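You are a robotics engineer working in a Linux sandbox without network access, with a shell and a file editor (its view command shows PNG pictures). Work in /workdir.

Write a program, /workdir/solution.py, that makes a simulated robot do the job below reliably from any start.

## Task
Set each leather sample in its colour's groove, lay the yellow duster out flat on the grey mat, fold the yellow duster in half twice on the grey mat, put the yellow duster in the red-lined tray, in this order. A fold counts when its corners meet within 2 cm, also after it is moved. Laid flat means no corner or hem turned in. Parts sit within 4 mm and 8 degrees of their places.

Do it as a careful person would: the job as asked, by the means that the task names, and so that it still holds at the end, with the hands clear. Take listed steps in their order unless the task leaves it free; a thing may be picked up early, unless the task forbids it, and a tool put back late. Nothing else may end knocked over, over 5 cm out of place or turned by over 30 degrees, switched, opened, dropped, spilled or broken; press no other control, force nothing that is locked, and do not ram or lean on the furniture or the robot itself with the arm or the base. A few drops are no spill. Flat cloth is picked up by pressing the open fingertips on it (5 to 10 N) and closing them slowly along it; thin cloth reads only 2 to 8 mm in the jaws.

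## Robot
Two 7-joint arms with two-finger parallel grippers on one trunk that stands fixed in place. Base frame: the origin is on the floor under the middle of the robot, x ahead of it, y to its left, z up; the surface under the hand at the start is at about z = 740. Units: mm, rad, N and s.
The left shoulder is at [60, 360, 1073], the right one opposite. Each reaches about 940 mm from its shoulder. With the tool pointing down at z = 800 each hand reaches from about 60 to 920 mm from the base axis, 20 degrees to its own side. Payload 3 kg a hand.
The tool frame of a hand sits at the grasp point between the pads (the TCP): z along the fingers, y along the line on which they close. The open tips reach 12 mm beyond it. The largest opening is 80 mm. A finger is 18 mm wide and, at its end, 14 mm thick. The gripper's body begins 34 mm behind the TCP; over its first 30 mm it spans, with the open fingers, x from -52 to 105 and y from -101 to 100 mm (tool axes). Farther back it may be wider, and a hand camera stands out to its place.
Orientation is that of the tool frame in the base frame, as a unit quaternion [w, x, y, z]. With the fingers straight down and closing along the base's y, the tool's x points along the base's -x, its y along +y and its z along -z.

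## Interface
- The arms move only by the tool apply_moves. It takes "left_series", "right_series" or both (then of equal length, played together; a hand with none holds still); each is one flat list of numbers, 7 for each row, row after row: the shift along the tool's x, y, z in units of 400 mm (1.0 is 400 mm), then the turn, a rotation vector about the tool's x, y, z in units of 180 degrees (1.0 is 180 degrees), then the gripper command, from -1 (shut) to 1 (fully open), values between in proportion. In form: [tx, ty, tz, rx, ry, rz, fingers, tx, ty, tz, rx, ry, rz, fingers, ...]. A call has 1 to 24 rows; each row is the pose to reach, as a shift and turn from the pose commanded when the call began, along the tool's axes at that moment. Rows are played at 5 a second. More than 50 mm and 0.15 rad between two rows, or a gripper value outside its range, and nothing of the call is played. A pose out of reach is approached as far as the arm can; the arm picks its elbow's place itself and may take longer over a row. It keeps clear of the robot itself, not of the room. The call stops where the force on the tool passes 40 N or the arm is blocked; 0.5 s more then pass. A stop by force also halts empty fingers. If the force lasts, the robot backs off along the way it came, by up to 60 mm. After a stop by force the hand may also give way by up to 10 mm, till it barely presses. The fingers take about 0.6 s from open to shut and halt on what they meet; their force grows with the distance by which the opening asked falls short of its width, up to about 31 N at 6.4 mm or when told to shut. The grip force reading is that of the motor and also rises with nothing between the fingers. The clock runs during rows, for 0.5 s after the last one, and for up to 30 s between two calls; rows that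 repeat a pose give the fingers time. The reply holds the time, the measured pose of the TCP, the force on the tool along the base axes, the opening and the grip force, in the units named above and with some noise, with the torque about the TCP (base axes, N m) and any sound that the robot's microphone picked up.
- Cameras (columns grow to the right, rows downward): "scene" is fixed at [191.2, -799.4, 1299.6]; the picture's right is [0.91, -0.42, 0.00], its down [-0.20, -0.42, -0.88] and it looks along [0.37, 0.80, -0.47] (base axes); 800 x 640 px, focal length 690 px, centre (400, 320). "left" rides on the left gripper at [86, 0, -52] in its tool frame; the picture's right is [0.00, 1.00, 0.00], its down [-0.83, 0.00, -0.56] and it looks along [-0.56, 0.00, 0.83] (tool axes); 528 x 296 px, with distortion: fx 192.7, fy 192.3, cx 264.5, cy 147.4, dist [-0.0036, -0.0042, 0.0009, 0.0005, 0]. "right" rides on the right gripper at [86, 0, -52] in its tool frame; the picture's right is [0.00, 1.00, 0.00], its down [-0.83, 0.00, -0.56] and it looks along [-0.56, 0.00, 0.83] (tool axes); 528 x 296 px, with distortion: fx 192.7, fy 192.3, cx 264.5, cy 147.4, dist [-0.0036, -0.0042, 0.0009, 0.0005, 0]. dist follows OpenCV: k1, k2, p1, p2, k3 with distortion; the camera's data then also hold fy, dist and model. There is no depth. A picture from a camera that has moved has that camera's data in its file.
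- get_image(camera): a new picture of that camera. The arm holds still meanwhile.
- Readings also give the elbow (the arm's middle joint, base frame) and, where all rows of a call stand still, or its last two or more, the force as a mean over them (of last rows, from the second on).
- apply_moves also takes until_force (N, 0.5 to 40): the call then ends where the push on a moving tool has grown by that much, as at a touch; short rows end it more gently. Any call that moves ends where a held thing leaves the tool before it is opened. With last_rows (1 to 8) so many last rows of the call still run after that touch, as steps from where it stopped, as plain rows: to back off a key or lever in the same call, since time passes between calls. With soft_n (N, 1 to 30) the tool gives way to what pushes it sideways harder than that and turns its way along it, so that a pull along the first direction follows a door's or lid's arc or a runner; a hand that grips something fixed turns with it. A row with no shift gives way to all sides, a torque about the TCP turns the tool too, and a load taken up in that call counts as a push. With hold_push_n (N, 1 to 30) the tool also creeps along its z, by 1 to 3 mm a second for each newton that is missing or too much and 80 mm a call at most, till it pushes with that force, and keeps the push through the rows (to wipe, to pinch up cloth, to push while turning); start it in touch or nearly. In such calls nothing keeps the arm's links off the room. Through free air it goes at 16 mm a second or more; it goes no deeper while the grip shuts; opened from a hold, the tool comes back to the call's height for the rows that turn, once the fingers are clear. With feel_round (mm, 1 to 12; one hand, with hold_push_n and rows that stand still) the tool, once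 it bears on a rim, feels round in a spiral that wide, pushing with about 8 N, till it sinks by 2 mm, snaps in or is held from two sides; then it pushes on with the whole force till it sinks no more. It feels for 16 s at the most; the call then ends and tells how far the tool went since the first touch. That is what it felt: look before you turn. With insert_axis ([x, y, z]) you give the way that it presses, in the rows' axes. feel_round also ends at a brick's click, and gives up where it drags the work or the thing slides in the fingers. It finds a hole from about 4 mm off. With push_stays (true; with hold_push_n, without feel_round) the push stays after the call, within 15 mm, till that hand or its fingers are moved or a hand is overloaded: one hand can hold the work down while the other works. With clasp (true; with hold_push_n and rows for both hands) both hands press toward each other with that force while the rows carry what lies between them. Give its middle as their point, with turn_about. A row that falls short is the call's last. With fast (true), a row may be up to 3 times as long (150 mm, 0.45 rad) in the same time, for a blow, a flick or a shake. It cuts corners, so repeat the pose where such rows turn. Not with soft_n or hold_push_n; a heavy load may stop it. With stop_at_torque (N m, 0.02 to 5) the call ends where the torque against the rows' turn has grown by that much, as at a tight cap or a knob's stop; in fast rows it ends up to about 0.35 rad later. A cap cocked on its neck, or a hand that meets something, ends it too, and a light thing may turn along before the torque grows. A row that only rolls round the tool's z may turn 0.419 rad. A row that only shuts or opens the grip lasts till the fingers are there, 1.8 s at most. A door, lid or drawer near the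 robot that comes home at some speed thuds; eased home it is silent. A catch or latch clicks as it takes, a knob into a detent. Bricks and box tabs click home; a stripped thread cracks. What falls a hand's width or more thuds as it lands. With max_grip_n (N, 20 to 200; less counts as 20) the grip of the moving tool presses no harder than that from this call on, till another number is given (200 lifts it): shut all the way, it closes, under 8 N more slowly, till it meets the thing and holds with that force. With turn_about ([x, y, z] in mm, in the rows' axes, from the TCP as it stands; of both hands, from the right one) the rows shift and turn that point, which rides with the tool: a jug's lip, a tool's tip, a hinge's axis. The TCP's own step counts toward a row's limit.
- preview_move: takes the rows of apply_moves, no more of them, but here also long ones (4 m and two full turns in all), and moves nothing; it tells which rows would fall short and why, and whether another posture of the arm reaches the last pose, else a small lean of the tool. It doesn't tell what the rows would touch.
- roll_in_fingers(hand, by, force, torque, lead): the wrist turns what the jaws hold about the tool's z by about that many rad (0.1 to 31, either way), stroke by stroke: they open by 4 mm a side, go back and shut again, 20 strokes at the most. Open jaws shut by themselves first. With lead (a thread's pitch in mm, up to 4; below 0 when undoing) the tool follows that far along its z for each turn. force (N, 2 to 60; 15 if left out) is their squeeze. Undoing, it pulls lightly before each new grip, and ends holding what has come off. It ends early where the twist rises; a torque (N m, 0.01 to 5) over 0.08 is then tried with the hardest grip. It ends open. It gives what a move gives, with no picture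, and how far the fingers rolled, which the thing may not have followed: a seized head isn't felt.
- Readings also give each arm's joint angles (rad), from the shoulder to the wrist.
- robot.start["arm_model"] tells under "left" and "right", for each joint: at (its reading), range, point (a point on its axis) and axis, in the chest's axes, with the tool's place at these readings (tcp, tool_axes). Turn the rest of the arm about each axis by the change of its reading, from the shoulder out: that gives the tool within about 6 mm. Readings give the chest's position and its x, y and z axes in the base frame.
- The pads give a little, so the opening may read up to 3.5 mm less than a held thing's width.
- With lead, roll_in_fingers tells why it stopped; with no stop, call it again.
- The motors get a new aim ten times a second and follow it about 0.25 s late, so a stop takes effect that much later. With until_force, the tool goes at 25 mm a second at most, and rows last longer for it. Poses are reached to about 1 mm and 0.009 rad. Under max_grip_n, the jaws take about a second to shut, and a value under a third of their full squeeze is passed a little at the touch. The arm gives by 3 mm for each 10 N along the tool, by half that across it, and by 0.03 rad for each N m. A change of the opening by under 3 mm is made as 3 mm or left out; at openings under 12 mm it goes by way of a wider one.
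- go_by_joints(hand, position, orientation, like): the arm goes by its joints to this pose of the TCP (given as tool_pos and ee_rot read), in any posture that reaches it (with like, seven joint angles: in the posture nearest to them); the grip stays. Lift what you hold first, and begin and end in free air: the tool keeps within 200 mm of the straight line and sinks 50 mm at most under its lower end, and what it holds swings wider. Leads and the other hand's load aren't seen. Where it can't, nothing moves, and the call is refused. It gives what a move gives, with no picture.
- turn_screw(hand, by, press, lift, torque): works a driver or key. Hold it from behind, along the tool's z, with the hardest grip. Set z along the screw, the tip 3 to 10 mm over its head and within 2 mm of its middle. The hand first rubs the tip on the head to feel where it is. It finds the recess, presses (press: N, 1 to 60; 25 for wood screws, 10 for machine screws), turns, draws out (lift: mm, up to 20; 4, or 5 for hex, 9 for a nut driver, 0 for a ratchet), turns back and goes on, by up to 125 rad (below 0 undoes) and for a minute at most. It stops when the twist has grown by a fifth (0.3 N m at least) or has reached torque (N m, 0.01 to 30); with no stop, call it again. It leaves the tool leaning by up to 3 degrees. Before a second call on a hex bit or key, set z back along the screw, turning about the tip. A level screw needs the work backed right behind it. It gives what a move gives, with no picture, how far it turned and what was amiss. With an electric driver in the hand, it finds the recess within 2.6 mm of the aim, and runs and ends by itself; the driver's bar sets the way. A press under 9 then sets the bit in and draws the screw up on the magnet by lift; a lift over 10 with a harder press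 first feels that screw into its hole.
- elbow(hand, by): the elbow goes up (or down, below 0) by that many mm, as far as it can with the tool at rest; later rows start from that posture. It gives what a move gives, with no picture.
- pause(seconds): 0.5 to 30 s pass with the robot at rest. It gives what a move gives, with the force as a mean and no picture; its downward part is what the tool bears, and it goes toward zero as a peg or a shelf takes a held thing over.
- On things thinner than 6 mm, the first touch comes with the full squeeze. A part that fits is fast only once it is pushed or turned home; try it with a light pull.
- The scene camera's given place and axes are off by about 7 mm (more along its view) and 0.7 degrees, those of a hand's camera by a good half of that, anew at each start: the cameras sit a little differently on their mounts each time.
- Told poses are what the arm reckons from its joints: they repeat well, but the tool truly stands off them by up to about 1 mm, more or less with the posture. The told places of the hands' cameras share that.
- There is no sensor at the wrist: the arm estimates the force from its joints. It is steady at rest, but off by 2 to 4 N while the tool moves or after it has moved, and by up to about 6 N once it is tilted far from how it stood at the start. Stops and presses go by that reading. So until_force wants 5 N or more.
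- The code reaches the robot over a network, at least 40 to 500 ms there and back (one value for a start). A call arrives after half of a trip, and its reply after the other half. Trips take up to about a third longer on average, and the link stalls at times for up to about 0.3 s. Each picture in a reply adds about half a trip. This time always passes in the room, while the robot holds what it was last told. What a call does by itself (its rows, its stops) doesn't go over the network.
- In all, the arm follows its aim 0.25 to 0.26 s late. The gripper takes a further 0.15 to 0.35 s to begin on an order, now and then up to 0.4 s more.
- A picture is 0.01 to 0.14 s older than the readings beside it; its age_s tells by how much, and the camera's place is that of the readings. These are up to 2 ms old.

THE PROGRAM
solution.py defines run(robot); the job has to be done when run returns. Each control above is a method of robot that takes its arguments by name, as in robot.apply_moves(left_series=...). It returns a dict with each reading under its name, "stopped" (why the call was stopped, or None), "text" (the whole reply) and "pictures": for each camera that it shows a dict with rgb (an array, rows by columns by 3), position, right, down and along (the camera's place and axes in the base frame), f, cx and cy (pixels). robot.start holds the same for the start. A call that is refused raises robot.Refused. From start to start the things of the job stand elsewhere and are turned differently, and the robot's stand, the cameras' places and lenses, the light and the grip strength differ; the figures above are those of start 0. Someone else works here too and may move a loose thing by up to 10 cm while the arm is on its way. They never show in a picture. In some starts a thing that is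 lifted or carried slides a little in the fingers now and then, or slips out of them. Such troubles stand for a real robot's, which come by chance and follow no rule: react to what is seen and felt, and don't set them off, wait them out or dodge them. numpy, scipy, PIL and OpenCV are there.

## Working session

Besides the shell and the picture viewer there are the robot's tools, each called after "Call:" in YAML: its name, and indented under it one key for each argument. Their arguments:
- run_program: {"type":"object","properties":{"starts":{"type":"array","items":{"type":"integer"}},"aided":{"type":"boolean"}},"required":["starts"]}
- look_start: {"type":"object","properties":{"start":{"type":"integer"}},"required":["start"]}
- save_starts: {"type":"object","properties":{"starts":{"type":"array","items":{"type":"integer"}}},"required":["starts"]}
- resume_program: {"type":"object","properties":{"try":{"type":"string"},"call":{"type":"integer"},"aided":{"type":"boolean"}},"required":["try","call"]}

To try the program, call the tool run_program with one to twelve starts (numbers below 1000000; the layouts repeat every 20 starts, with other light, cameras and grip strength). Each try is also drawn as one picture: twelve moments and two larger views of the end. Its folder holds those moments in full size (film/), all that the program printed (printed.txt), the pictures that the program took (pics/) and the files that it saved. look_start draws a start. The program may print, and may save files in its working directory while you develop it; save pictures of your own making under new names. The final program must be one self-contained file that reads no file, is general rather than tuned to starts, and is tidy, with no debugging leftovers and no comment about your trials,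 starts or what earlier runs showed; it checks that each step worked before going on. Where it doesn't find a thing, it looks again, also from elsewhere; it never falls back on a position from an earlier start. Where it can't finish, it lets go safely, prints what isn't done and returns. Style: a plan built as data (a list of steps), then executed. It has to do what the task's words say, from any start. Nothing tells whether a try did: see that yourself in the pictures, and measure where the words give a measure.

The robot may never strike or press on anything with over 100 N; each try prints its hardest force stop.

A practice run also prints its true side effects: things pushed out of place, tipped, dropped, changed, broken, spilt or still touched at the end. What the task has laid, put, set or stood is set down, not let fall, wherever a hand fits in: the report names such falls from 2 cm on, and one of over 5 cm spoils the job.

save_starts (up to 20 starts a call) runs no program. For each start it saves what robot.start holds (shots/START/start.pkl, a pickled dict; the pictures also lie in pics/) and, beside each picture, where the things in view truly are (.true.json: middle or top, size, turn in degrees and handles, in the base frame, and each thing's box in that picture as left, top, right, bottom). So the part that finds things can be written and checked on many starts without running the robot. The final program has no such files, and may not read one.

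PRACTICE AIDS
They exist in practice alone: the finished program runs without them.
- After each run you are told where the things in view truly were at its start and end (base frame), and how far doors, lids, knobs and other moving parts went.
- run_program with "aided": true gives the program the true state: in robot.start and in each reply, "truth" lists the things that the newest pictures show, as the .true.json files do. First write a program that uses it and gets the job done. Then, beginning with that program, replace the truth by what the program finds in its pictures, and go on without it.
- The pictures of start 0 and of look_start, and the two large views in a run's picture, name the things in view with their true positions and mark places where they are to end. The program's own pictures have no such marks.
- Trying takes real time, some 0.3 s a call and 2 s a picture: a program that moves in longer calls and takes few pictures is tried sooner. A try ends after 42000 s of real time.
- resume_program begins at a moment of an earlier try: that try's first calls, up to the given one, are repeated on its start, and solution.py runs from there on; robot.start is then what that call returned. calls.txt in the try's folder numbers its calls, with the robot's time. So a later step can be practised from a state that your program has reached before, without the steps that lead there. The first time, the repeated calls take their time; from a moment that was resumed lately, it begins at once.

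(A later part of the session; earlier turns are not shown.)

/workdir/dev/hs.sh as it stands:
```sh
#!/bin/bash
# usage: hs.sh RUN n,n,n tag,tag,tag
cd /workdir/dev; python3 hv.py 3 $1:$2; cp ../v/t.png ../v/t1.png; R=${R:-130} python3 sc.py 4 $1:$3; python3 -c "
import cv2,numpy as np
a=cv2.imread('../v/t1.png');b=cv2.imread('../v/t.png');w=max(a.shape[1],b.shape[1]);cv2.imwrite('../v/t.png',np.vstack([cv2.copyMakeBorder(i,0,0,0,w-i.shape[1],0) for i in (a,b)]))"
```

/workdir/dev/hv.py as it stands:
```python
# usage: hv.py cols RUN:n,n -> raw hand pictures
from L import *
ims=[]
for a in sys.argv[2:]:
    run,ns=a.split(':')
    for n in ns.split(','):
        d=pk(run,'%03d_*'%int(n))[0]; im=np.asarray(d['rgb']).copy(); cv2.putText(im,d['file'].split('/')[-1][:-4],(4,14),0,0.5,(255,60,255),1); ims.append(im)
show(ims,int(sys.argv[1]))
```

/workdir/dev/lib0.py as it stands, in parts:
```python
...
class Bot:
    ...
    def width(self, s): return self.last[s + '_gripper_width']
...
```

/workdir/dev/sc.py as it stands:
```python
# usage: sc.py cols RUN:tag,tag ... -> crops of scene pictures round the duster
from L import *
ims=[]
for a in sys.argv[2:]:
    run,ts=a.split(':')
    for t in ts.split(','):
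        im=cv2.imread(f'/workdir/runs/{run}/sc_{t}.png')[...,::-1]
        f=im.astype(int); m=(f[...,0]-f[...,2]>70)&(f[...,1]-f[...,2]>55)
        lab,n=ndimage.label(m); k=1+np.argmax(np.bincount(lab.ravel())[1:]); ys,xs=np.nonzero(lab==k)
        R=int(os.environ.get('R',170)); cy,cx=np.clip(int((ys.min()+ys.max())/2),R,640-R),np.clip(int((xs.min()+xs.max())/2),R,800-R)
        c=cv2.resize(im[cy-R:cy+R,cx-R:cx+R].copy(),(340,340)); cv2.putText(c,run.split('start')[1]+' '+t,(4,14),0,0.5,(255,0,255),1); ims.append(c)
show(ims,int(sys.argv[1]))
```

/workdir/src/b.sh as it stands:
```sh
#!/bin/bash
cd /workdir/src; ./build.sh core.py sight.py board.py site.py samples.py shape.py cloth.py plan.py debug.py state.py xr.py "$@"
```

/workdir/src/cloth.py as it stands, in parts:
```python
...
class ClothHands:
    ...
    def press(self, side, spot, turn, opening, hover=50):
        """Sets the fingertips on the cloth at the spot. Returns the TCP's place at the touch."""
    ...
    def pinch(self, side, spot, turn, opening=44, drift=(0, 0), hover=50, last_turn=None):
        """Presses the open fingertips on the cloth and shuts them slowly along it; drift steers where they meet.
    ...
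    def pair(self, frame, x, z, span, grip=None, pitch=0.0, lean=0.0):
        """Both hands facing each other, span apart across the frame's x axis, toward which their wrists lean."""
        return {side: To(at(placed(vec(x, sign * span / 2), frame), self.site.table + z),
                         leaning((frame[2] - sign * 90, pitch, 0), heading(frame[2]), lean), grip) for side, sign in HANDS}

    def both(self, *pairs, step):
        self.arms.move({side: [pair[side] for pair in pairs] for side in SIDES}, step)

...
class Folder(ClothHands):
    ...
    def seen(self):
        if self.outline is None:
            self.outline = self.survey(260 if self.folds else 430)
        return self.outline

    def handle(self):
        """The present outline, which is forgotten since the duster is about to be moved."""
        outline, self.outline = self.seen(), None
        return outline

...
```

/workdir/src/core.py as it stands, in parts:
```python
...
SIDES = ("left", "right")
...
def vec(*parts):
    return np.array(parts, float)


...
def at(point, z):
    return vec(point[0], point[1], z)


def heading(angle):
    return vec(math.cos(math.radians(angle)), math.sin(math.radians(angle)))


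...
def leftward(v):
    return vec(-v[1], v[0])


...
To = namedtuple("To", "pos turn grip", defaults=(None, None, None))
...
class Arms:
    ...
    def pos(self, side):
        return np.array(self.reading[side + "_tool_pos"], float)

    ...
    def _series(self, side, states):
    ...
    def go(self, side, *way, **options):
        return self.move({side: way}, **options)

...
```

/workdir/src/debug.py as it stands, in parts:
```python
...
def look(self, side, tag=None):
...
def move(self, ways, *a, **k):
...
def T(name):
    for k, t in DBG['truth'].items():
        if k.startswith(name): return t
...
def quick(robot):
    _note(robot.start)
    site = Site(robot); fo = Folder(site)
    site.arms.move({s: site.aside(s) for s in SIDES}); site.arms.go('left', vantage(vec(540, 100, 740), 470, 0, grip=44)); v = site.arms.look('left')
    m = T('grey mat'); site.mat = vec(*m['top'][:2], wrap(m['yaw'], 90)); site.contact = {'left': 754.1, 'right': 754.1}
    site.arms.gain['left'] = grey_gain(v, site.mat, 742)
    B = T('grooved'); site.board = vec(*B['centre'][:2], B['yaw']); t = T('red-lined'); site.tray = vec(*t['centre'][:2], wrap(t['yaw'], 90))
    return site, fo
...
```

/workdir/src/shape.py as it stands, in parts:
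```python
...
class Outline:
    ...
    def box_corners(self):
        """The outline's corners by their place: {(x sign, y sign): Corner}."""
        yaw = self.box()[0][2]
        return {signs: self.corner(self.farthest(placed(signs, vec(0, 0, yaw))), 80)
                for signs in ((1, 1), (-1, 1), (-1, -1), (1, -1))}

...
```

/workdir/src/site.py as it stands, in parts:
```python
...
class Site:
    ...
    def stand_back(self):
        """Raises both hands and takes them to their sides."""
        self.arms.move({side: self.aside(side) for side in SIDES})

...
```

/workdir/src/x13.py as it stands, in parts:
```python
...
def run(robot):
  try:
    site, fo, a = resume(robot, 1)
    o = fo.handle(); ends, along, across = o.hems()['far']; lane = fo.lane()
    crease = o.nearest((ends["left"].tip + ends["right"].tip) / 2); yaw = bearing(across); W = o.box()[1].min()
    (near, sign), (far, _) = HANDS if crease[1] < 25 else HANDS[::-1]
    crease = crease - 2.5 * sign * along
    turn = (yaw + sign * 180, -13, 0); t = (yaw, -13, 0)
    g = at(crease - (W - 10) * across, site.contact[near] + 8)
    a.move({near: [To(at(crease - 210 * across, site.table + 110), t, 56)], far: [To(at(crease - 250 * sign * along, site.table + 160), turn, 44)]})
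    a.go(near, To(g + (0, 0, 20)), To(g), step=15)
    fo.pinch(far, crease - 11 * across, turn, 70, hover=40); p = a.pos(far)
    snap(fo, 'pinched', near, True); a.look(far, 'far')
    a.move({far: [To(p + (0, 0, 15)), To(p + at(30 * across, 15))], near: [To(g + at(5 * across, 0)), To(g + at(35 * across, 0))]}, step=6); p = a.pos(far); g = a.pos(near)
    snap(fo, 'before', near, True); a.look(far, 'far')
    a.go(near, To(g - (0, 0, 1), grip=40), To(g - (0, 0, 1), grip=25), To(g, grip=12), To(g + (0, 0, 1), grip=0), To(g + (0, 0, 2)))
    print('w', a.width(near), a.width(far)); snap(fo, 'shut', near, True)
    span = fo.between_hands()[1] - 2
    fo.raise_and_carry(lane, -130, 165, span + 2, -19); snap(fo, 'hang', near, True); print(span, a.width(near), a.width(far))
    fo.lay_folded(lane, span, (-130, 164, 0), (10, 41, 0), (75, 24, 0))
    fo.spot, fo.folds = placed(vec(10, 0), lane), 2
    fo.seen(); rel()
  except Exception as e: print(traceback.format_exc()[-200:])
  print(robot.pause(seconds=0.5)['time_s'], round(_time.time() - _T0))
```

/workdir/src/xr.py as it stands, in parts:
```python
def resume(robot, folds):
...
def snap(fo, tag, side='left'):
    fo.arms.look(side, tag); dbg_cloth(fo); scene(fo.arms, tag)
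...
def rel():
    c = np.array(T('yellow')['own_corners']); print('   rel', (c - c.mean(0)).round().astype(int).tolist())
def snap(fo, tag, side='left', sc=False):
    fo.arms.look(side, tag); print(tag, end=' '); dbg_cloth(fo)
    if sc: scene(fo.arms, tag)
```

View /workdir/v/t.png

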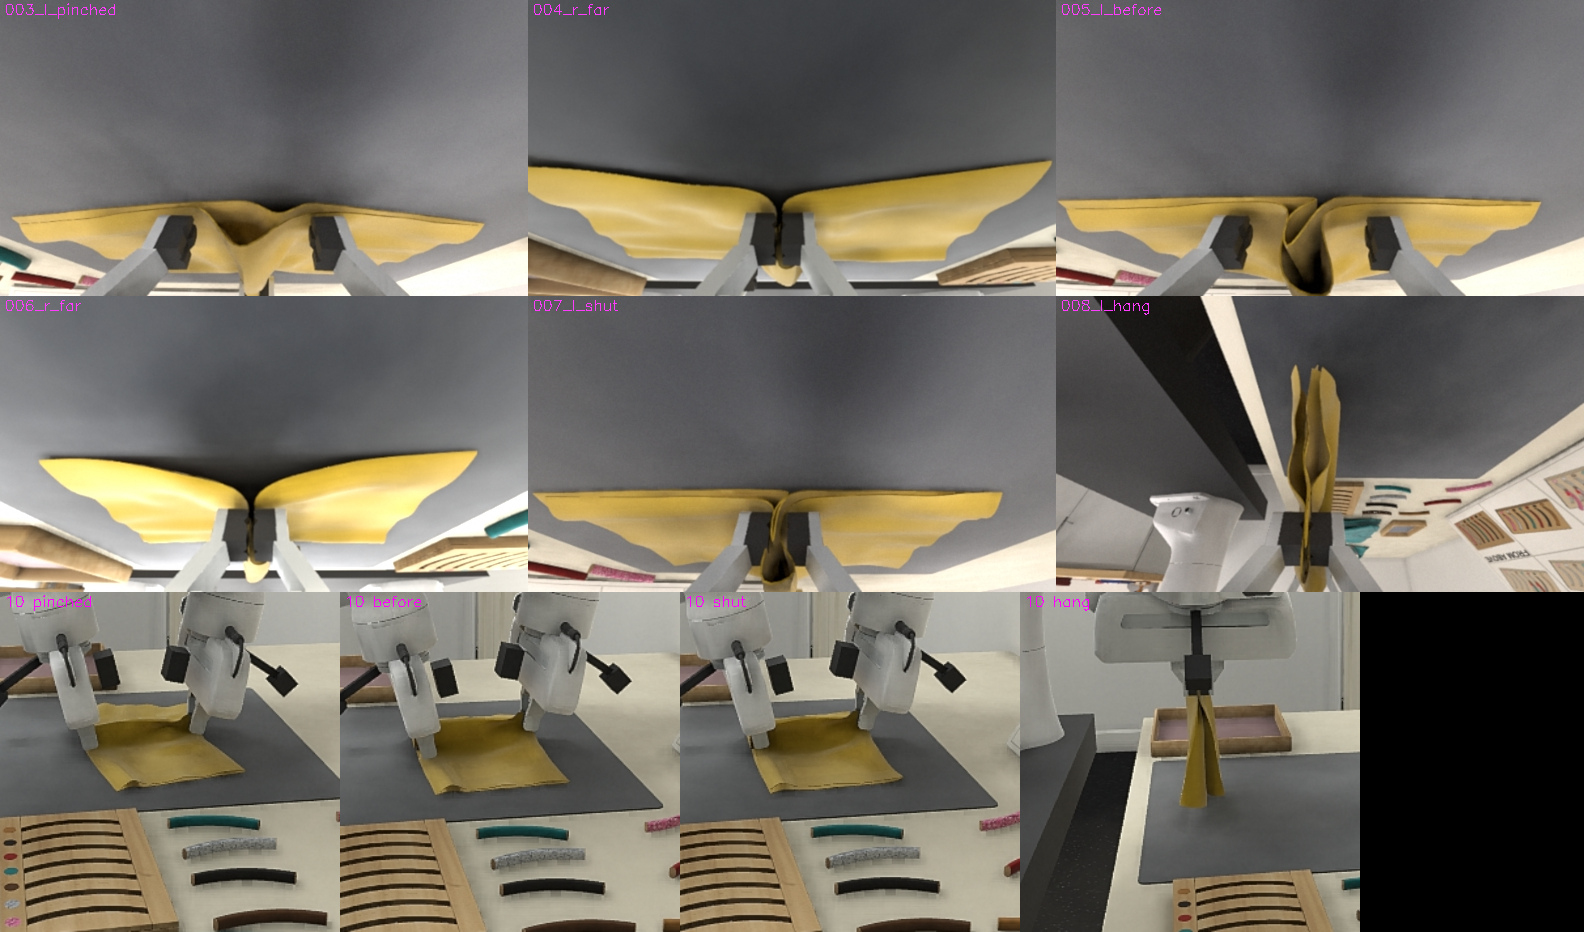

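```bash
cd /workdir/src; sed -n '/def take_lower_hem/,/def lay_folded/p' cloth_v1.bak; for r in 063_start10 063_start6 063_start8 063_start17; do grep -A6 "fold the duster in half ag" ../runs/$r/printed.txt | cut -c1-200; ls ../runs/$r | grep -E "fold_second|lower|hang|slid" | tr '\n' ' '; done; pip list 2>/dev/null | head -40; which gcc g++ cc clang
```

```text
    def take_lower_hem(self, hem, inward):
        """Takes the lower of two hems that lie on each other; the upper one, which a pinch would catch, is slid back."""
        arms, turn = self.arms, (bearing(inward), 0, 0)
        touched = self.press("left", hem + 14 * inward, turn, 44)
        level, slid = touched[2], touched + at(17 * inward, -1)
        arms.go("left", To(touched - (0, 0, 1)), To(slid), To(slid + (0, 0, 7)), step=4)
        arms.go("left", To(at(hem - 12 * inward, level + 6)), To(at(hem - 12 * inward, level + 0.3)),
                To(at(hem + 2 * inward, level + 0.3)), step=5)
        arms.touch("left", hem + 2 * inward, turn, level - 6, level + 5)
        if not self.gather("left", turn, 44):
            raise Hitch("the fingers did not catch the lower hem")
        arms.go("left", To(arms.pos("left") + (0, 0, 6), (turn[0], self.PITCH, 0)), step=10)

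    def fold_second(self):
        """Lifts the strip by the middles of its long edges, turns it and lays it down doubled."""
        site, outline, lane = self.site, self.handle(), self.lane()
        corners = outline.box_corners()
        hem, crease = (outline.nearest((corners[way, 1].tip + corners[way, -1].tip) / 2) for way in (-1, 1))
        across = unit(crease - hem)
        hem, crease = (spot - 3 * leftward(across) for spot in (hem, crease))
        turn = (bearing(across) + 180, self.PITCH, 0)
        self.arms.move({"left": [To(at(hem - 40 * across, site.table + 110), (bearing(across), 0, 0), 44)],
                        "right": [To(at(crease - 250 * leftward(across), site.table + 160), turn, 44)]})
        self.take_lower_hem(hem, across)
        self.arms.look("left", 'hem'); dbg_cloth(self)  #DBG
        self.catch("right", crease - 7 * across, turn, -across, hover=40)
        span = self.between_hands()[1] - 2
        self.raise_and_carry(lane, -130, 165, span, self.PITCH)
        self.lay_folded(lane, span, (-130, 164, 0), (10, 41, 0), (75, 24, 0))
        self.spot, self.folds = placed(vec(10, 0), lane), 2

    def lay_folded(self, frame, span, *way):
>> fold the duster in half agai: top z1.7 z1.8 w1.5 [21 t288 open 0.51 z 1 1 1 1 gaps 10 19]
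z2.7 w3.0 [22 t318 open 0.27 cov 0.26 box 169 169@6,-22 dent 27 fl 1 15 6 5 z 19 0 6 9 gaps 28 30 63 72 75 75]

>> put the duster in the red-li: tray [ 0.6 -0.  -1. ] [-0.   -1.99  0.  ]
regrasp 2.1 3.9 regrasp 2.1 3.0 [26 t342 open 0.23 z 20 0 1 11 gaps 25 29 64 64 70 78]
[27 t348 open 0.09 z 46 3 11 46 gaps 16 51 89 103 115 127]
hang drop [125. 167. 159. 124.] dist [129. 184. 196. 126.]
027_l_hang.pkl sc_hang.png >> fold the duster in half agai: top z2.4 z1.6 w1.5 [20 t276 open 0.49 z 1 2 2 1 gaps 3 3]
z2.8 w2.4 [21 t306 open 0.28 cov 0.27 box 156 172@12,32 dent 23 fl 5 9 5 2 z 4 3 2 1 gaps 7 8 33 38 40 45]

>> put the duster in the red-li: untwist [1.077, -0.113, -0.738, 2.323, 0.063, 1.279, 0.325] [-0.264, -0.099, 0.581, 2.318, 0.183, 1.297, 0.22] None
tray [-0.9 -0.4  0. ] [-0.02 37.87  0.  ]
regrasp 4.4 3.3 regrasp 11.7 2.9 [25 t335 open 0.24 z 4 3 1 1 gaps 4 9 34 36 43 44]
[26 t343 open 0.08 z 24 22 74 71 gaps 10 16 57 65 66 75]
026_l_hang.pkl sc_hang.png >> fold the duster in half agai: top z2.5 z2.3 w1.6 [31 t567 open 0.50 z 3 7 1 10 gaps 16 23]
z2.6 w1.8 [32 t596 open 0.30 cov 0.30 box 184 196@0,92 dent 34 fl 18 21 5 2 z 8 11 1 1 gaps 10 53 60 82 130 135]
UNDONE
[[35.0, -334.0], [1.0, -203.0], [39.0, -275.0], [39.0, -328.0]]
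596.5 861
>> fold the duster in half agai: top z2.2 z1.3 w2.3 [22 t384 open 0.48 z 9 2 1 1 gaps 8 8]
z2.3 w0.0 z3.5 w2.2 SHORT left raise_and_carry [437. 124. 905.] [625.  66. 882.] 
SHORT right raise_and_carry [437.   2. 905.] [504.  66. 866.] 
STOP 407.7 ['both:1430', 'lay_folded:1716', 'fold_second:1711', 'execute:1805'] a move was refused: row 1 steps farther than a row can; nothing moved
Could not fold the duster in half again yet: a move was refused: row 1 steps farther than a row can; nothing moved
SHORT left persist [618.  15. 785.] [606.  55. 884.] 
SHORT right persist [516.   4. 785.] [501.  58. 869.] 
UNDONE
[[35.0, -221.0], [-22.0, -304.0], [-24.0, -299.0], [19.0, -239.0]]
411.3 615which: no gcc in (/usr/local/sbin:/usr/local/bin:/usr/sbin:/usr/bin:/sbin:/bin)
which: no g++ in (/usr/local/sbin:/usr/local/bin:/usr/sbin:/usr/bin:/sbin:/bin)
which: no cc in (/usr/local/sbin:/usr/local/bin:/usr/sbin:/usr/bin:/sbin:/bin)
which: no clang in (/usr/local/sbin:/usr/local/bin:/usr/sbin:/usr/bin:/sbin:/bin)
```

```bash
cd /workdir/src; python3 - <<'E'
s=open('x13.py').read()
a=s.index("    g = at(crease - (W - 10)"); b=s.index("    print('w', a.width(near)")
s=s[:a]+'''    a.move({near: [To(at(crease - 210 * across, site.table + 110), t, 40)], far: [To(at(crease - 250 * sign * along, site.table + 160), turn, 44)]})
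    g = fo.press(near, crease - (W - 16) * across, t, 40); print('pin', g[2] - site.contact[near], a.reading[near + '_ft_force'])
    fo.pinch(far, crease - 11 * across, turn, 52, hover=40); p = a.pos(far); print(a.reading[near + '_ft_force'])
    snap(fo, 'pinched', near, True); a.look(far, 'far')
    g = g + (0, 0, 4); a.go(near, To(g))
    a.move({far: [To(p + (0, 0, 25)), To(p + at(30 * across, 25))], near: [To(g + at(3 * across, 0)), To(g + at(28 * across, 0))]}, step=6); p = a.pos(far); g = a.pos(near)
    snap(fo, 'before', near, True); a.look(far, 'far')
    a.go(near, To(g - (0, 0, 1), grip=25), To(g, grip=12), To(g + (0, 0, 1), grip=0), To(g + (0, 0, 2)))
'''+s[b:]
open('x13.py','w').write(s)
E
./b.sh x13.py
```

```text
built
```

Call:
resume_program:
  try: "063_start10"
  call: 111
  aided: true

```text
start 10: the program ran to its end; ended at 319 s after 34 calls; force stops 0; side effects: none; picture: runs/074_start10/film.png
truly, at the start (base frame, mm): grooved sample board middle [372.0, -301.0, 746.0], turned -89.0 degrees; tan leather sample middle [614.0, -395.0, 745.0], turned 98.0 degrees; black leather sample middle [505.0, -329.0, 745.0], turned -97.0 degrees; red leather sample middle [650.0, -305.0, 745.0], turned -74.0 degrees; teal leather sample middle [503.0, -227.0, 745.0], turned -101.0 degrees; brown studded leather sample middle [508.0, -392.0, 745.0], turned -93.0 degrees; silver glitter leather sample middle [506.0, -276.0, 745.0], turned -86.0 degrees; pink glitter leather sample middle [661.0, -217.0, 745.0], turned 118.0 degrees; yellow duster middle [636.0, 323.0, 758.0], its own corners [[706.0, 389.0, 741.0], [740.0, 310.0, 741.0], [557.0, 344.0, 741.0], [574.0, 383.0, 741.0]], 24% lying open; grey mat top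 [467.0, 10.0, 742.0], turned 90.0 degrees; cloth tray top [368.0, 325.0, 744.0], turned -90.0 degrees; sample leaflet middle [827.0, -231.0, 873.0], turned -91.0 degrees; red-lined tray middle [368.0, 325.0, 752.0], turned -90.0 degrees; blue-lined tray middle [632.0, -555.0, 750.0], turned -90.0 degrees; folded teal t-shirt middle [422.0, -552.0, 771.0], turned -89.0 degrees
truly, at the end (base frame, mm): grooved sample board middle [372.0, -301.0, 746.0], turned -89.0 degrees; tan leather sample middle [614.0, -395.0, 745.0], turned 98.0 degrees; black leather sample middle [505.0, -329.0, 745.0], turned -97.0 degrees; red leather sample middle [650.0, -305.0, 745.0], turned -74.0 degrees; teal leather sample middle [503.0, -227.0, 745.0], turned -101.0 degrees; brown studded leather sample middle [508.0, -392.0, 745.0], turned -93.0 degrees; silver glitter leather sample middle [506.0, -276.0, 745.0], turned -86.0 degrees; pink glitter leather sample middle [661.0, -217.0, 745.0], turned 118.0 degrees; yellow duster middle [492.0, 20.0, 746.0], its own corners [[446.0, 98.0, 744.0], [415.0, 89.0, 753.0], [442.0, 103.0, 743.0], [441.0, 101.0, 746.0]], 27% lying open; grey mat top [467.0, 10.0, 742.0], turned 90.0 degrees; cloth tray top [368.0, 325.0, 744.0], turned -90.0 degrees; folded teal t-shirt middle [422.0, -552.0, 771.0], turned -89.0 degrees; folded teal t-shirt middle [425.0, -548.0, 750.0], turned -91.0 degrees; blue-lined tray middle [632.0, -555.0, 750.0], turned -90.0 degrees; sample leaflet middle [827.0, -231.0, 873.0], turned -91.0 degrees; pink tin middle [407.0, -755.0, 755.0], turned -90.0 degrees
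[2 t269 open 0.51 cov 0.49 box 150 303@7,-2 dent 6 fl 2 4 1 1 z 1 1 1 1 gaps 2 2]
pin 3.5 [-0.3, -0.6, 2.1]
z3.0 w2.1 [0.4, -1.9, 1.1]
pinched [3 t289 open 0.49 z 2 1 1 2 gaps 3 5]
before [5 t293 open 0.43 z 2 1 1 3 gaps 4 9]
w 3.0 2.1
shut [7 t295 open 0.41 z 1 1 1 3 gaps 2 14]
hang [8 t300 open 0.10 z 38 11 39 43 gaps 14 16 30 32 33 39]
129.10000000000002 3.0 2.1
[9 t318 open 0.27 cov 0.26 box 170 150@22,8 dent 9 fl 2 6 3 10 z 2 11 1 4 gaps 4 6 6 29 32 34]
   rel [[10, 0, -2], [-21, -9, 6], [6, 5, -4], [5, 3, 0]]
319.3 105
```

```bash
cd /workdir/dev; ./hs.sh 074_start10 3,4,5,6,7,8 pinched,before,shut,hang
```

```text
(no output)
```

View /workdir/v/t.png

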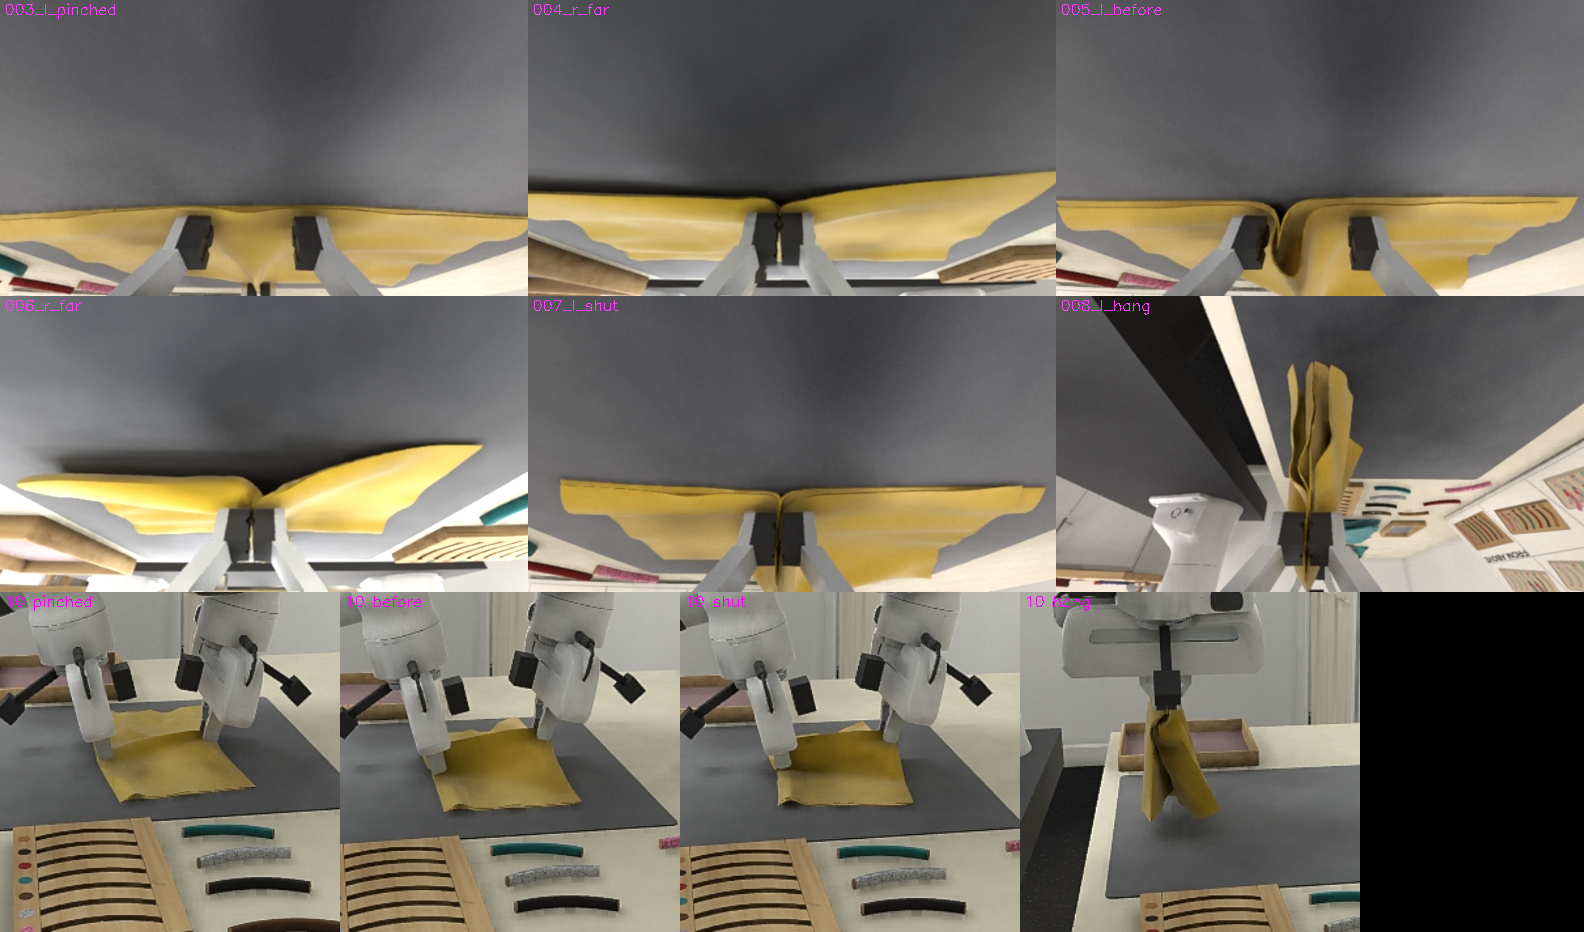

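```bash
cd /workdir/runs; for r in 05[0-9]_start13 06[0-2]_start13 06[4-9]_start10 070_start10; do echo "== $r"; grep -v "^ *File\|^Trace\|^  *\[\[" $r/printed.txt | grep -E "gaps" | cut -c1-170 | tail -5; done
```

```text
== 050_start13
w0.0 [5 t324 open 0.50 z 1 1 2 1 gaps 5 8]
[6 t325 open 0.50 z 1 1 2 1 gaps 5 8]
z3.3 w2.0 [7 t333 open 0.48 z 1 1 2 2 gaps 7 9]
[8 t339 open 0.16 z 1 1 2 1 gaps 31 44 64 68 75 75]
[10 t359 open 0.22 cov 0.21 box 175 144@-17,0 dent 25 fl 13 24 4 18 z 21 2 1 0 gaps 13 37 48 67 71 80]
== 051_start13
w2.0 [5 t324 open 0.48 z 1 1 2 1 gaps 6 11]
[6 t326 open 0.48 z 1 1 2 1 gaps 5 10]
z2.9 w3.1 [7 t334 open 0.44 z 1 1 2 2 gaps 5 10]
[8 t339 open 0.08 z 22 22 35 30 gaps 3 15 16 28 30 38]
[9 t358 open 0.27 cov 0.25 box 154 151@15,35 dent 3 fl 3 2 4 1 z 5 1 1 6 gaps 2 14 16 19 19 25]
== 052_start13
[2 t304 open 0.50 cov 0.49 box 150 298@-23,39 dent 3 fl 3 3 6 0 z 1 1 2 1 gaps 2 8]
== 053_start13
[2 t304 open 0.50 cov 0.49 box 150 299@-23,39 dent 3 fl 4 3 6 1 z 1 1 2 1 gaps 2 8]
== 054_start13
[2 t304 open 0.50 cov 0.50 box 151 299@-23,39 dent 3 fl 4 4 6 1 z 1 1 2 1 gaps 2 8]
back [3 t318 open 0.51 z 1 1 2 2 gaps 7 10]
z2.0 w2.0 pinch [4 t325 open 0.51 z 3 1 1 1 gaps 22 23]
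    ok = self.pinch('left', hem + 2 * across, up, 44, hover=0); snap(fo, 'pinch'); assert ok and gaps()[1] < 17
== 055_start13
back [3 t321 open 0.51 z 1 1 2 1 gaps 6 10]
pinch [4 t325 open 0.49 z 1 1 2 1 gaps 5 8]
z2.3 w2.7 both [5 t334 open 0.45 z 1 1 2 2 gaps 5 8]
hang [6 t340 open 0.08 z 23 22 28 36 gaps 10 14 16 17 24 25]
[7 t359 open 0.26 cov 0.25 box 154 148@18,37 dent 4 fl 5 5 2 1 z 2 1 1 2 gaps 2 6 7 7 9 12]
== 056_start13
== 057_start13
[4 t369 open 0.26 cov 0.25 box 154 149@18,36 dent 4 fl 5 5 1 1 z 2 1 1 2 gaps 2 6 7 7 9 12]
regrasp 1.6 3.9 [5 t391 open 0.11 z 7 6 45 76 gaps 8 42 69 72 105 109]
== 058_start13
[2 t364 open 0.26 cov 0.25 box 154 148@18,36 dent 3 fl 5 4 2 2 z 2 1 1 2 gaps 2 6 7 7 9 12]
shut [9 t380 open 0.24 z 2 1 1 3 gaps 3 5 9 11 11 12]
up [10 t382 open 0.22 z 1 1 1 3 gaps 3 7 10 11 12 14]
== 059_start13
[4 t369 open 0.26 cov 0.25 box 155 148@18,36 dent 3 fl 5 6 2 2 z 2 1 1 2 gaps 2 6 7 7 9 12]
regrasp 10.1 2.7 [6 t386 open 0.23 z 2 1 1 3 gaps 2 5 9 10 11 11]
== 060_start13
[4 t371 open 0.26 cov 0.25 box 154 148@18,36 dent 3 fl 5 5 2 1 z 2 1 1 2 gaps 2 6 7 7 9 12]
regrasp 10.1 3.9 [6 t386 open 0.23 z 2 1 1 3 gaps 3 6 9 10 10 11]
[7 t393 open 0.09 z 3 6 31 44 gaps 9 17 76 83 85 91]
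[8 t412 open 0.26 cov 0.26 box 165 164@-90,298 dent 28 fl 5 4 2 8 z 9 2 3 18 gaps 33 65 78 94 96 110]
== 061_start13
[4 t371 open 0.26 cov 0.25 box 153 148@18,36 dent 3 fl 5 4 1 1 z 2 1 1 2 gaps 2 6 7 7 9 12]
regrasp 3.5 3.1 [6 t386 open 0.20 z 3 1 1 3 gaps 8 9 10 10 10 18]
[7 t392 open 0.08 z 54 41 29 66 gaps 13 15 27 31 34 41]
[8 t410 open 0.25 cov 0.25 box 161 159@-85,312 dent 14 fl 11 2 7 10 z 4 3 3 13 gaps 2 10 11 47 48 50]
== 062_start13
[4 t371 open 0.26 cov 0.25 box 155 148@18,37 dent 3 fl 5 5 2 1 z 2 1 1 2 gaps 2 6 7 7 9 12]
regrasp 10.5 3.1 [6 t385 open 0.21 z 2 1 1 3 gaps 1 5 10 10 11 11]
regrasp 7.4 3.1 [8 t388 open 0.22 z 3 1 1 3 gaps 3 10 11 12 14 15]
[9 t395 open 0.07 z 36 34 40 54 gaps 10 11 18 20 20 20]
[10 t410 open 0.26 cov 0.25 box 153 153@-106,308 dent 3 fl 1 5 1 2 z 7 3 3 6 gaps 4 6 10 11 15 16]
== 064_start10
b [4 t286 open 0.46 z 3 1 1 3 gaps 5 8]
c [5 t288 open 0.44 z 3 1 1 3 gaps 5 10]
d [6 t290 open 0.39 z 3 1 1 3 gaps 4 10]
e [7 t291 open 0.37 z 4 1 1 3 gaps 5 13 186 187 198 199]
f [8 t293 open 0.29 z 3 1 1 2 gaps 3 17 157 159 173 175]
== 065_start10
== 066_start10
== 067_start10
[2 t269 open 0.51 cov 0.49 box 150 303@7,-2 dent 6 fl 2 4 1 1 z 1 1 1 1 gaps 2 2]
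before [4 t292 open 0.45 z 3 1 1 3 gaps 7 11]
shut [5 t301 open 0.45 z 1 1 1 2 gaps 12 19]
hang [6 t306 open 0.14 z 31 1 1 30 gaps 7 110 112 117 191 198]
[7 t322 open 0.30 cov 0.29 box 181 196@6,-30 dent 43 fl 2 3 3 21 z 1 1 1 5 gaps 7 70 74 121 189 192]
== 068_start10
[2 t268 open 0.51 cov 0.49 box 150 303@7,-3 dent 6 fl 2 4 2 2 z 1 1 1 1 gaps 2 2]
z2.7 w3.0 pinched [3 t289 open 0.49 z 1 1 1 2 gaps 2 5]
before [4 t292 open 0.43 z 1 1 1 2 gaps 2 5]
shut [5 t293 open 0.41 z 1 1 1 2 gaps 3 4]
hang [6 t296 open 0.10 z 3 1 2 5 gaps 2 8 8 11 14 14]
== 069_start10
z2.7 w0.0 z2.9 w3.0 pinched [3 t295 open 0.48 z 2 1 1 2 gaps 1 4]
before [4 t298 open 0.43 z 2 1 1 2 gaps 2 4]
shut [5 t300 open 0.40 z 1 1 1 2 gaps 1 6]
hang [6 t306 open 0.09 z 44 35 34 34 gaps 13 13 15 18 21 27]
[7 t322 open 0.28 cov 0.27 box 167 166@22,5 dent 30 fl 1 2 12 2 z 3 2 1 2 gaps 1 13 27 28 29 30]
== 070_start10
[2 t269 open 0.51 cov 0.49 box 150 303@7,-2 dent 6 fl 2 4 1 1 z 1 1 1 1 gaps 2 2]
z1.6 w3.6 [3 t286 open 0.48 z 2 1 1 2 gaps 5 9]
uneven -2.4 pleat w 0.0 [6 t296 open 0.45 z 3 1 1 3 gaps 12 18]
```

```bash
cd /workdir; python3 dev/lay.py | cut -c1-150; grep -h -m2 "short" runs/069_start10/printed.txt | cut -c1-400; cd src; cat > x14.py <<'E'
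import re
def run(robot):
  try:
    site, fo = quick(robot); a = site.arms
    for yaw in (90, -90):
        site.stand_back()
        for x in (472, 545, 622):
            f = vec(x, 0, yaw)
            fo.both(fo.pair(vec(x, 0, yaw / 2), 0, 200, 330, 0, -13), fo.pair(f, 0, 120, 260, 0, -13), step=45)
            for z, span, pitch in ((30, 128, -13), (80, 128, -19)):
                out = []
                for way in (1, -1):
                    ys = np.arange(0, 301, 30) * way
                    ps = [fo.pair(vec(x, y, yaw), 0, z, span, pitch=pitch) for y in ys]
                    r = robot.preview_move(**{sd + '_series': a._series(sd, [np.r_[q[sd].pos, q[sd].turn, 0] for q in ps]) for sd in SIDES})
                    out.append(r['text'][:200])
                print('near', 'left' if yaw > 0 else 'right', x, z, out)
  except Exception as e: print(traceback.format_exc()[-300:])
E
./b.sh x14.py
```

```text
0 mat [517.  60.] 0.0 board [[-168.0, -213.0], [-40.0, -217.0]] tray [[14.0, 203.0], [-185.0, 210.0]]
1 mat [567.  60.] 0.0 board [[-70.0, -221.0], [-198.0, -221.0]] tray [[3.0, 230.0], [-197.0, 230.0]]
2 mat [517.  10.] 0.0 board [[-174.0, -145.0], [-47.0, -165.0]] tray [[14.0, 198.0], [-185.0, 205.0]]
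3 mat [567.  10.] 0.0 board [[-50.0, -211.0], [-178.0, -220.0]] tray [[-179.0, 206.0], [20.0, 213.0]]
4 mat [ 517. -140.] 0.0 board [[-55.0, -213.0], [-183.0, -219.0]] tray [[18.0, 223.0], [-182.0, 223.0]]
5 mat [567.  10.] 0.0 board [[-180.0, -118.0], [-53.0, -138.0]] tray [[-177.0, 198.0], [22.0, 205.0]]
6 mat [467. -90.] 0.0 board [[-76.0, -119.0], [-202.0, -142.0]] tray [[18.0, 194.0], [-182.0, 198.0]]
7 mat [467.  10.] 0.0 board [[-33.0, -220.0], [-161.0, -220.0]] tray [[8.0, 222.0], [-192.0, 226.0]]
8 mat [617.  10.] 0.0 board [[-76.0, -97.0], [-197.0, -138.0]] tray [[13.0, 227.0], [-187.0, 231.0]]
9 mat [467.  10.] 0.0 board [[-64.0, -214.0], [-192.0, -214.0]] tray [[18.0, 196.0], [-182.0, 200.0]]
10 mat [467.  10.] 0.0 board [[-33.0, -212.0], [-161.0, -214.0]] tray [[1.0, 215.0], [-199.0, 215.0]]
11 mat [517. -40.] 0.0 board [[-183.0, -215.0], [-55.0, -221.0]] tray [[1.0, 231.0], [-199.0, 231.0]]
12 mat [467.  60.] 0.0 board [[-76.0, -99.0], [-199.0, -136.0]] tray [[-187.0, 213.0], [13.0, 227.0]]
13 mat [467. -40.] 0.0 board [[-153.0, -129.0], [-30.0, -162.0]] tray [[-5.0, 206.0], [-205.0, 220.0]]
14 mat [567. -90.] 0.0 board [[-73.0, -214.0], [-201.0, -223.0]] tray [[9.0, 197.0], [-191.0, 201.0]]
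15 mat [567. -90.] 0.0 board [[-145.0, -217.0], [-17.0, -221.0]] tray [[13.0, 233.0], [-187.0, 233.0]]
16 mat [567. -40.] 0.0 board [[-179.0, -202.0], [-52.0, -222.0]] tray [[-4.0, 207.0], [-202.0, 231.0]]
17 mat [567.  10.] 0.0 board [[-83.0, -104.0], [-204.0, -145.0]] tray [[-177.0, 209.0], [22.0, 226.0]]
18 mat [567. -40.] 0.0 board [[-56.0, -214.0], [-184.0, -214.0]] tray [[-188.0, 225.0], [12.0, 229.0]]
19 mat [517.  60.] 0.0 board [[-140.0, -204.0], [-13.0, -222.0]] tray [[22.0, 210.0], [-178.0, 210.0]]
-13 left hand would fall short: row 2, 3 (row 2: the arm would meet the other arm; short by 39.0 mm and 0.0 rad; another posture of the arm reaches the last pose)
built
```

Call:
run_program:
  starts: [8]
  aided: true

```text
start 8: the program ran to its end; ended at 45 s after 38 calls; force stops 0; side effects: none; picture: runs/075_start8/film.png
truly, at the start (base frame, mm): grooved sample board middle [512.0, -200.0, 748.0], turned 109.0 degrees; tan leather sample middle [776.0, -293.0, 745.0], turned -94.0 degrees; black leather sample middle [656.0, -348.0, 745.0], turned -92.0 degrees; red leather sample middle [795.0, -345.0, 745.0], turned -91.0 degrees; teal leather sample middle [474.0, -371.0, 745.0], turned -101.0 degrees; brown studded leather sample middle [714.0, -391.0, 745.0], turned 93.0 degrees; silver glitter leather sample middle [668.0, -302.0, 745.0], turned -100.0 degrees; pink glitter leather sample middle [775.0, -244.0, 745.0], turned 105.0 degrees; yellow duster middle [827.0, 297.0, 759.0], its own corners [[906.0, 349.0, 741.0], [915.0, 251.0, 748.0], [754.0, 309.0, 743.0], [841.0, 380.0, 741.0]], 26% lying open; grey mat top [617.0, 10.0, 742.0], turned 90.0 degrees; cloth tray top [532.0, 339.0, 744.0], turned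 -91.0 degrees; pink tin middle [557.0, -755.0, 755.0], turned -90.0 degrees; red-lined tray middle [532.0, 339.0, 752.0], turned -91.0 degrees; folded teal t-shirt middle [573.0, -552.0, 771.0], turned -89.0 degrees; folded teal t-shirt middle [576.0, -548.0, 750.0], turned -91.0 degrees
truly, at the end (base frame, mm): grooved sample board middle [512.0, -200.0, 748.0], turned 109.0 degrees; tan leather sample middle [776.0, -293.0, 745.0], turned -94.0 degrees; black leather sample middle [656.0, -348.0, 745.0], turned -92.0 degrees; red leather sample middle [795.0, -345.0, 745.0], turned -91.0 degrees; teal leather sample middle [474.0, -371.0, 745.0], turned -101.0 degrees; brown studded leather sample middle [714.0, -391.0, 745.0], turned 93.0 degrees; silver glitter leather sample middle [668.0, -302.0, 745.0], turned -100.0 degrees; pink glitter leather sample middle [775.0, -244.0, 745.0], turned 105.0 degrees; yellow duster middle [827.0, 297.0, 759.0], its own corners [[906.0, 349.0, 741.0], [915.0, 251.0, 748.0], [754.0, 309.0, 743.0], [841.0, 380.0, 741.0]], 26% lying open; grey mat top [617.0, 10.0, 742.0], turned 90.0 degrees; cloth tray top [532.0, 339.0, 744.0], turned -91.0 degrees; sample leaflet middle [961.0, -277.0, 873.0], turned -88.0 degrees; red-lined tray middle [532.0, 339.0, 752.0], turned -91.0 degrees
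osture reaches the last pose from here)', 'every row is in reach']
near left 545 30 ['right hand would fall short: row 7, 8, 9, 10, 11 (row 7: the arm is stretched; short by 3.0 mm and 0.0 rad; no clear posture reaches the last pose from here)', 'every row is in reach']
near left 545 80 ['right hand would fall short: row 7, 8, 9, 10, 11 (row 7: the arm is stretched; short by 21.0 mm and 0.0 rad; no clear posture reaches the last pose from here)', 'every row is in reach']
SHORT right run [752.  -0. 860.] [747. -21. 873.] 
near left 622 30 ['right hand would fall short: row 3, 4, 5, 6, 7, 8, 9, 10, 11 (row 3: the arm would meet the other arm; short by 23.0 mm and 0.0 rad; no clear posture reaches the last pose from here)', 'every row is in reach']
near left 622 80 ['right hand would fall short: row 3, 4, 5, 6, 7, 8, 9, 10, 11 (row 3: the arm is stretched; short by 14.0 mm and 0.0 rad; no clear posture reaches the last pose from here)', 'every row is in reach']
near right 472 30 ['every row is in reach', 'left hand would fall short: row 10, 11 (row 10: the arm is stretched; short by 22.0 mm and 0.0 rad; no clear posture reaches the last pose from here)']
near right 472 80 ['every row is in reach', 'left hand would fall short: row 9, 10, 11 (row 9: the arm is stretched; short by 6.0 mm and 0.0 rad; no clear posture reaches the last pose from here)']
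near right 545 30 ['every row is in reach', 'left hand would fall short: row 7, 8, 9, 10, 11 (row 7: the arm is stretched; short by 5.0 mm and 0.0 rad; no clear posture reaches the last pose from here)']
near right 545 80 ['every row is in reach', 'left hand would fall short: row 7, 8, 9, 10, 11 (row 7: the arm is stretched; short by 25.0 mm and 0.0 rad; no clear posture reaches the last pose from here)']
SHORT left run [752.   0. 860.] [749.  24. 875.] 
SHORT right run [492.  -0. 860.] [494. -19. 874.] 
near right 622 30 ['right hand would fall short: row 8, 9, 10, 11 (row 8: the arm would meet the other arm; short by 4.0 mm and 0.0 rad; no clear posture reaches the last pose from here; it does with the tool turned by [', 'left hand would fall short: row 4, 5, 6, 7, 8, 9, 10, 11 (row 4: the arm would meet the other arm; short by 27.0 mm and 0.0 rad; no clear posture reaches the last pose from here)']
near right 622 80 ['every row is in reach', 'left hand would fall short: row 3, 4, 5, 6, 7, 8, 9, 10, 11 (row 3: the arm is stretched; short by 13.0 mm and 0.0 rad; no clear posture reaches the last pose from here)']
```

```bash
cd /workdir/src; cat > x13.py <<'E'
def cs(): print('   ', np.array(T('yellow')['own_corners']).astype(int).tolist())
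def run(robot):
  try:
    site, fo, a = resume(robot, 1)
    o = fo.handle(); c = o.box_corners(); cs()
    box = o.box()[0]
    src = {'left': c[-1, 1], 'right': c[1, 1]}; dst = {'left': c[-1, -1], 'right': c[1, -1]}
    yaw = box[2]; X, Y = heading(yaw), leftward(heading(yaw))
    turns = {'left': (yaw, -13, 0), 'right': (yaw + 180, -13, 0)}
    ins = {'left': 14 * X, 'right': -13 * X}
    a.move({'left': [To(at(src['left'].tip - 40 * X, 850), turns['left'], 44)], 'right': [To(at(box[:2] + 100 * X - 150 * Y, 900), turns['right'], 44)]})
    for s in ('left', 'right'):
        fo.pinch(s, src[s].tip + ins[s] - 26 * Y, turns[s], 38, hover=40)
    snap(fo, 'pinched', 'left', True); a.look('right', 'far')
    p0 = {s: a.pos(s) for s in SIDES}; p1 = {s: at(dst[s].tip + ins[s] + 26 * Y, 765) for s in SIDES}
    def way(s, us): return [To(p0[s] + (p1[s] - p0[s]) * (1 - math.cos(math.pi * u)) / 2 + (0, 0, 110 * math.sin(math.pi * u)), (turns[s][0], -13 - 8 * math.sin(math.pi * u) ** 0.5, 0)) for u in us]
    a.move({s: way(s, np.linspace(0, 0.5, 7)[1:]) for s in SIDES}, step=20)
    snap(fo, 'half', 'left', True); cs()
    a.move({s: way(s, np.linspace(0.5, 1, 7)[1:]) for s in SIDES}, step=20)
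    snap(fo, 'down', 'left', True); cs()
    a.move({s: [To(p1[s] - at(d * Y, -z), grip=g) for d, z, g in ((1, 0, 15), (2, 0, 40), (20, -1, 50), (35, -1, 50), (35, 50, 50))] for s in SIDES}, step=10)
    snap(fo, 'off', 'left', True); cs()
    a.go('right', To(a.pos('right') + (60, -150, 80)))
    fo.spot, fo.folds = box[:2] - 75 * Y, 2
    fo.seen(); rel()
  except Exception as e: print(traceback.format_exc()[-200:])
  print(robot.pause(seconds=0.5)['time_s'], round(_time.time() - _T0))
E
./b.sh x13.py
```

```text
built
```

Call:
resume_program:
  try: "063_start10"
  call: 111
  aided: true

```text
start 10: the program ran to its end; ended at 315 s after 32 calls; force stops 0; side effects: none; picture: runs/076_start10/film.png
truly, at the start (base frame, mm): grooved sample board middle [372.0, -301.0, 746.0], turned -89.0 degrees; tan leather sample middle [614.0, -395.0, 745.0], turned 98.0 degrees; black leather sample middle [505.0, -329.0, 745.0], turned -97.0 degrees; red leather sample middle [650.0, -305.0, 745.0], turned -74.0 degrees; teal leather sample middle [503.0, -227.0, 745.0], turned -101.0 degrees; brown studded leather sample middle [508.0, -392.0, 745.0], turned -93.0 degrees; silver glitter leather sample middle [506.0, -276.0, 745.0], turned -86.0 degrees; pink glitter leather sample middle [661.0, -217.0, 745.0], turned 118.0 degrees; yellow duster middle [636.0, 323.0, 758.0], its own corners [[706.0, 389.0, 741.0], [740.0, 310.0, 741.0], [557.0, 344.0, 741.0], [574.0, 383.0, 741.0]], 24% lying open; grey mat top [467.0, 10.0, 742.0], turned 90.0 degrees; cloth tray top [368.0, 325.0, 744.0], turned -90.0 degrees; sample leaflet middle [827.0, -231.0, 873.0], turned -91.0 degrees; red-lined tray middle [368.0, 325.0, 752.0], turned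 -90.0 degrees; blue-lined tray middle [632.0, -555.0, 750.0], turned -90.0 degrees; folded teal t-shirt middle [422.0, -552.0, 771.0], turned -89.0 degrees
truly, at the end (base frame, mm): grooved sample board middle [372.0, -301.0, 746.0], turned -89.0 degrees; tan leather sample middle [614.0, -395.0, 745.0], turned 98.0 degrees; black leather sample middle [505.0, -329.0, 745.0], turned -97.0 degrees; red leather sample middle [650.0, -305.0, 745.0], turned -74.0 degrees; teal leather sample middle [503.0, -227.0, 745.0], turned -101.0 degrees; brown studded leather sample middle [508.0, -392.0, 745.0], turned -93.0 degrees; silver glitter leather sample middle [506.0, -276.0, 745.0], turned -86.0 degrees; pink glitter leather sample middle [661.0, -217.0, 745.0], turned 118.0 degrees; yellow duster middle [458.0, -31.0, 748.0], its own corners [[407.0, -138.0, 756.0], [393.0, 134.0, 763.0], [405.0, -140.0, 743.0], [395.0, -129.0, 743.0]], 36% lying open; grey mat top [467.0, 10.0, 742.0], turned 90.0 degrees; cloth tray top [368.0, 325.0, 744.0], turned -90.0 degrees; folded teal t-shirt middle [422.0, -552.0, 771.0], turned -89.0 degrees; folded teal t-shirt middle [425.0, -548.0, 750.0], turned -91.0 degrees; sample leaflet middle [827.0, -231.0, 873.0], turned -91.0 degrees; blue-lined tray middle [632.0, -555.0, 750.0], turned -90.0 degrees; pink tin middle [407.0, -755.0, 755.0], turned -90.0 degrees
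[2 t269 open 0.51 cov 0.49 box 150 303@7,-2 dent 6 fl 2 4 1 1 z 1 1 1 1 gaps 2 2]
    [[402, 155, 743], [404, 156, 743], [401, -141, 743], [401, -143, 743]]
z3.4 w1.8 z1.8 w0.6 pinched [3 t292 open 0.49 z 8 1 1 1 gaps 16 26]
half [5 t295 open 0.44 z 116 1 1 1 gaps 16 178]
    [[404, 7, 858], [402, 156, 743], [405, -140, 743], [394, -129, 743]]
down [6 t299 open 0.36 z 11 23 1 1 gaps 17 20]
    [[405, -118, 753], [397, 141, 765], [405, -140, 743], [392, -129, 743]]
off [7 t304 open 0.36 z 14 21 1 1 gaps 13 15]
    [[407, -138, 756], [393, 134, 763], [405, -140, 743], [395, -129, 743]]
[8 t314 open 0.36 cov 0.35 box 153 281@1,-11 dent 15 fl 20 40 5 2 z 14 21 1 1 gaps 13 15]
   rel [[7, -70, 5], [-7, 202, 12], [5, -72, -8], [-5, -61, -8]]
315.1 70
```

```bash
cd /workdir/dev; ./hs.sh 076_start10 3,4,5,6,7,8 pinched,half,down,off
```

```text
(no output)
```

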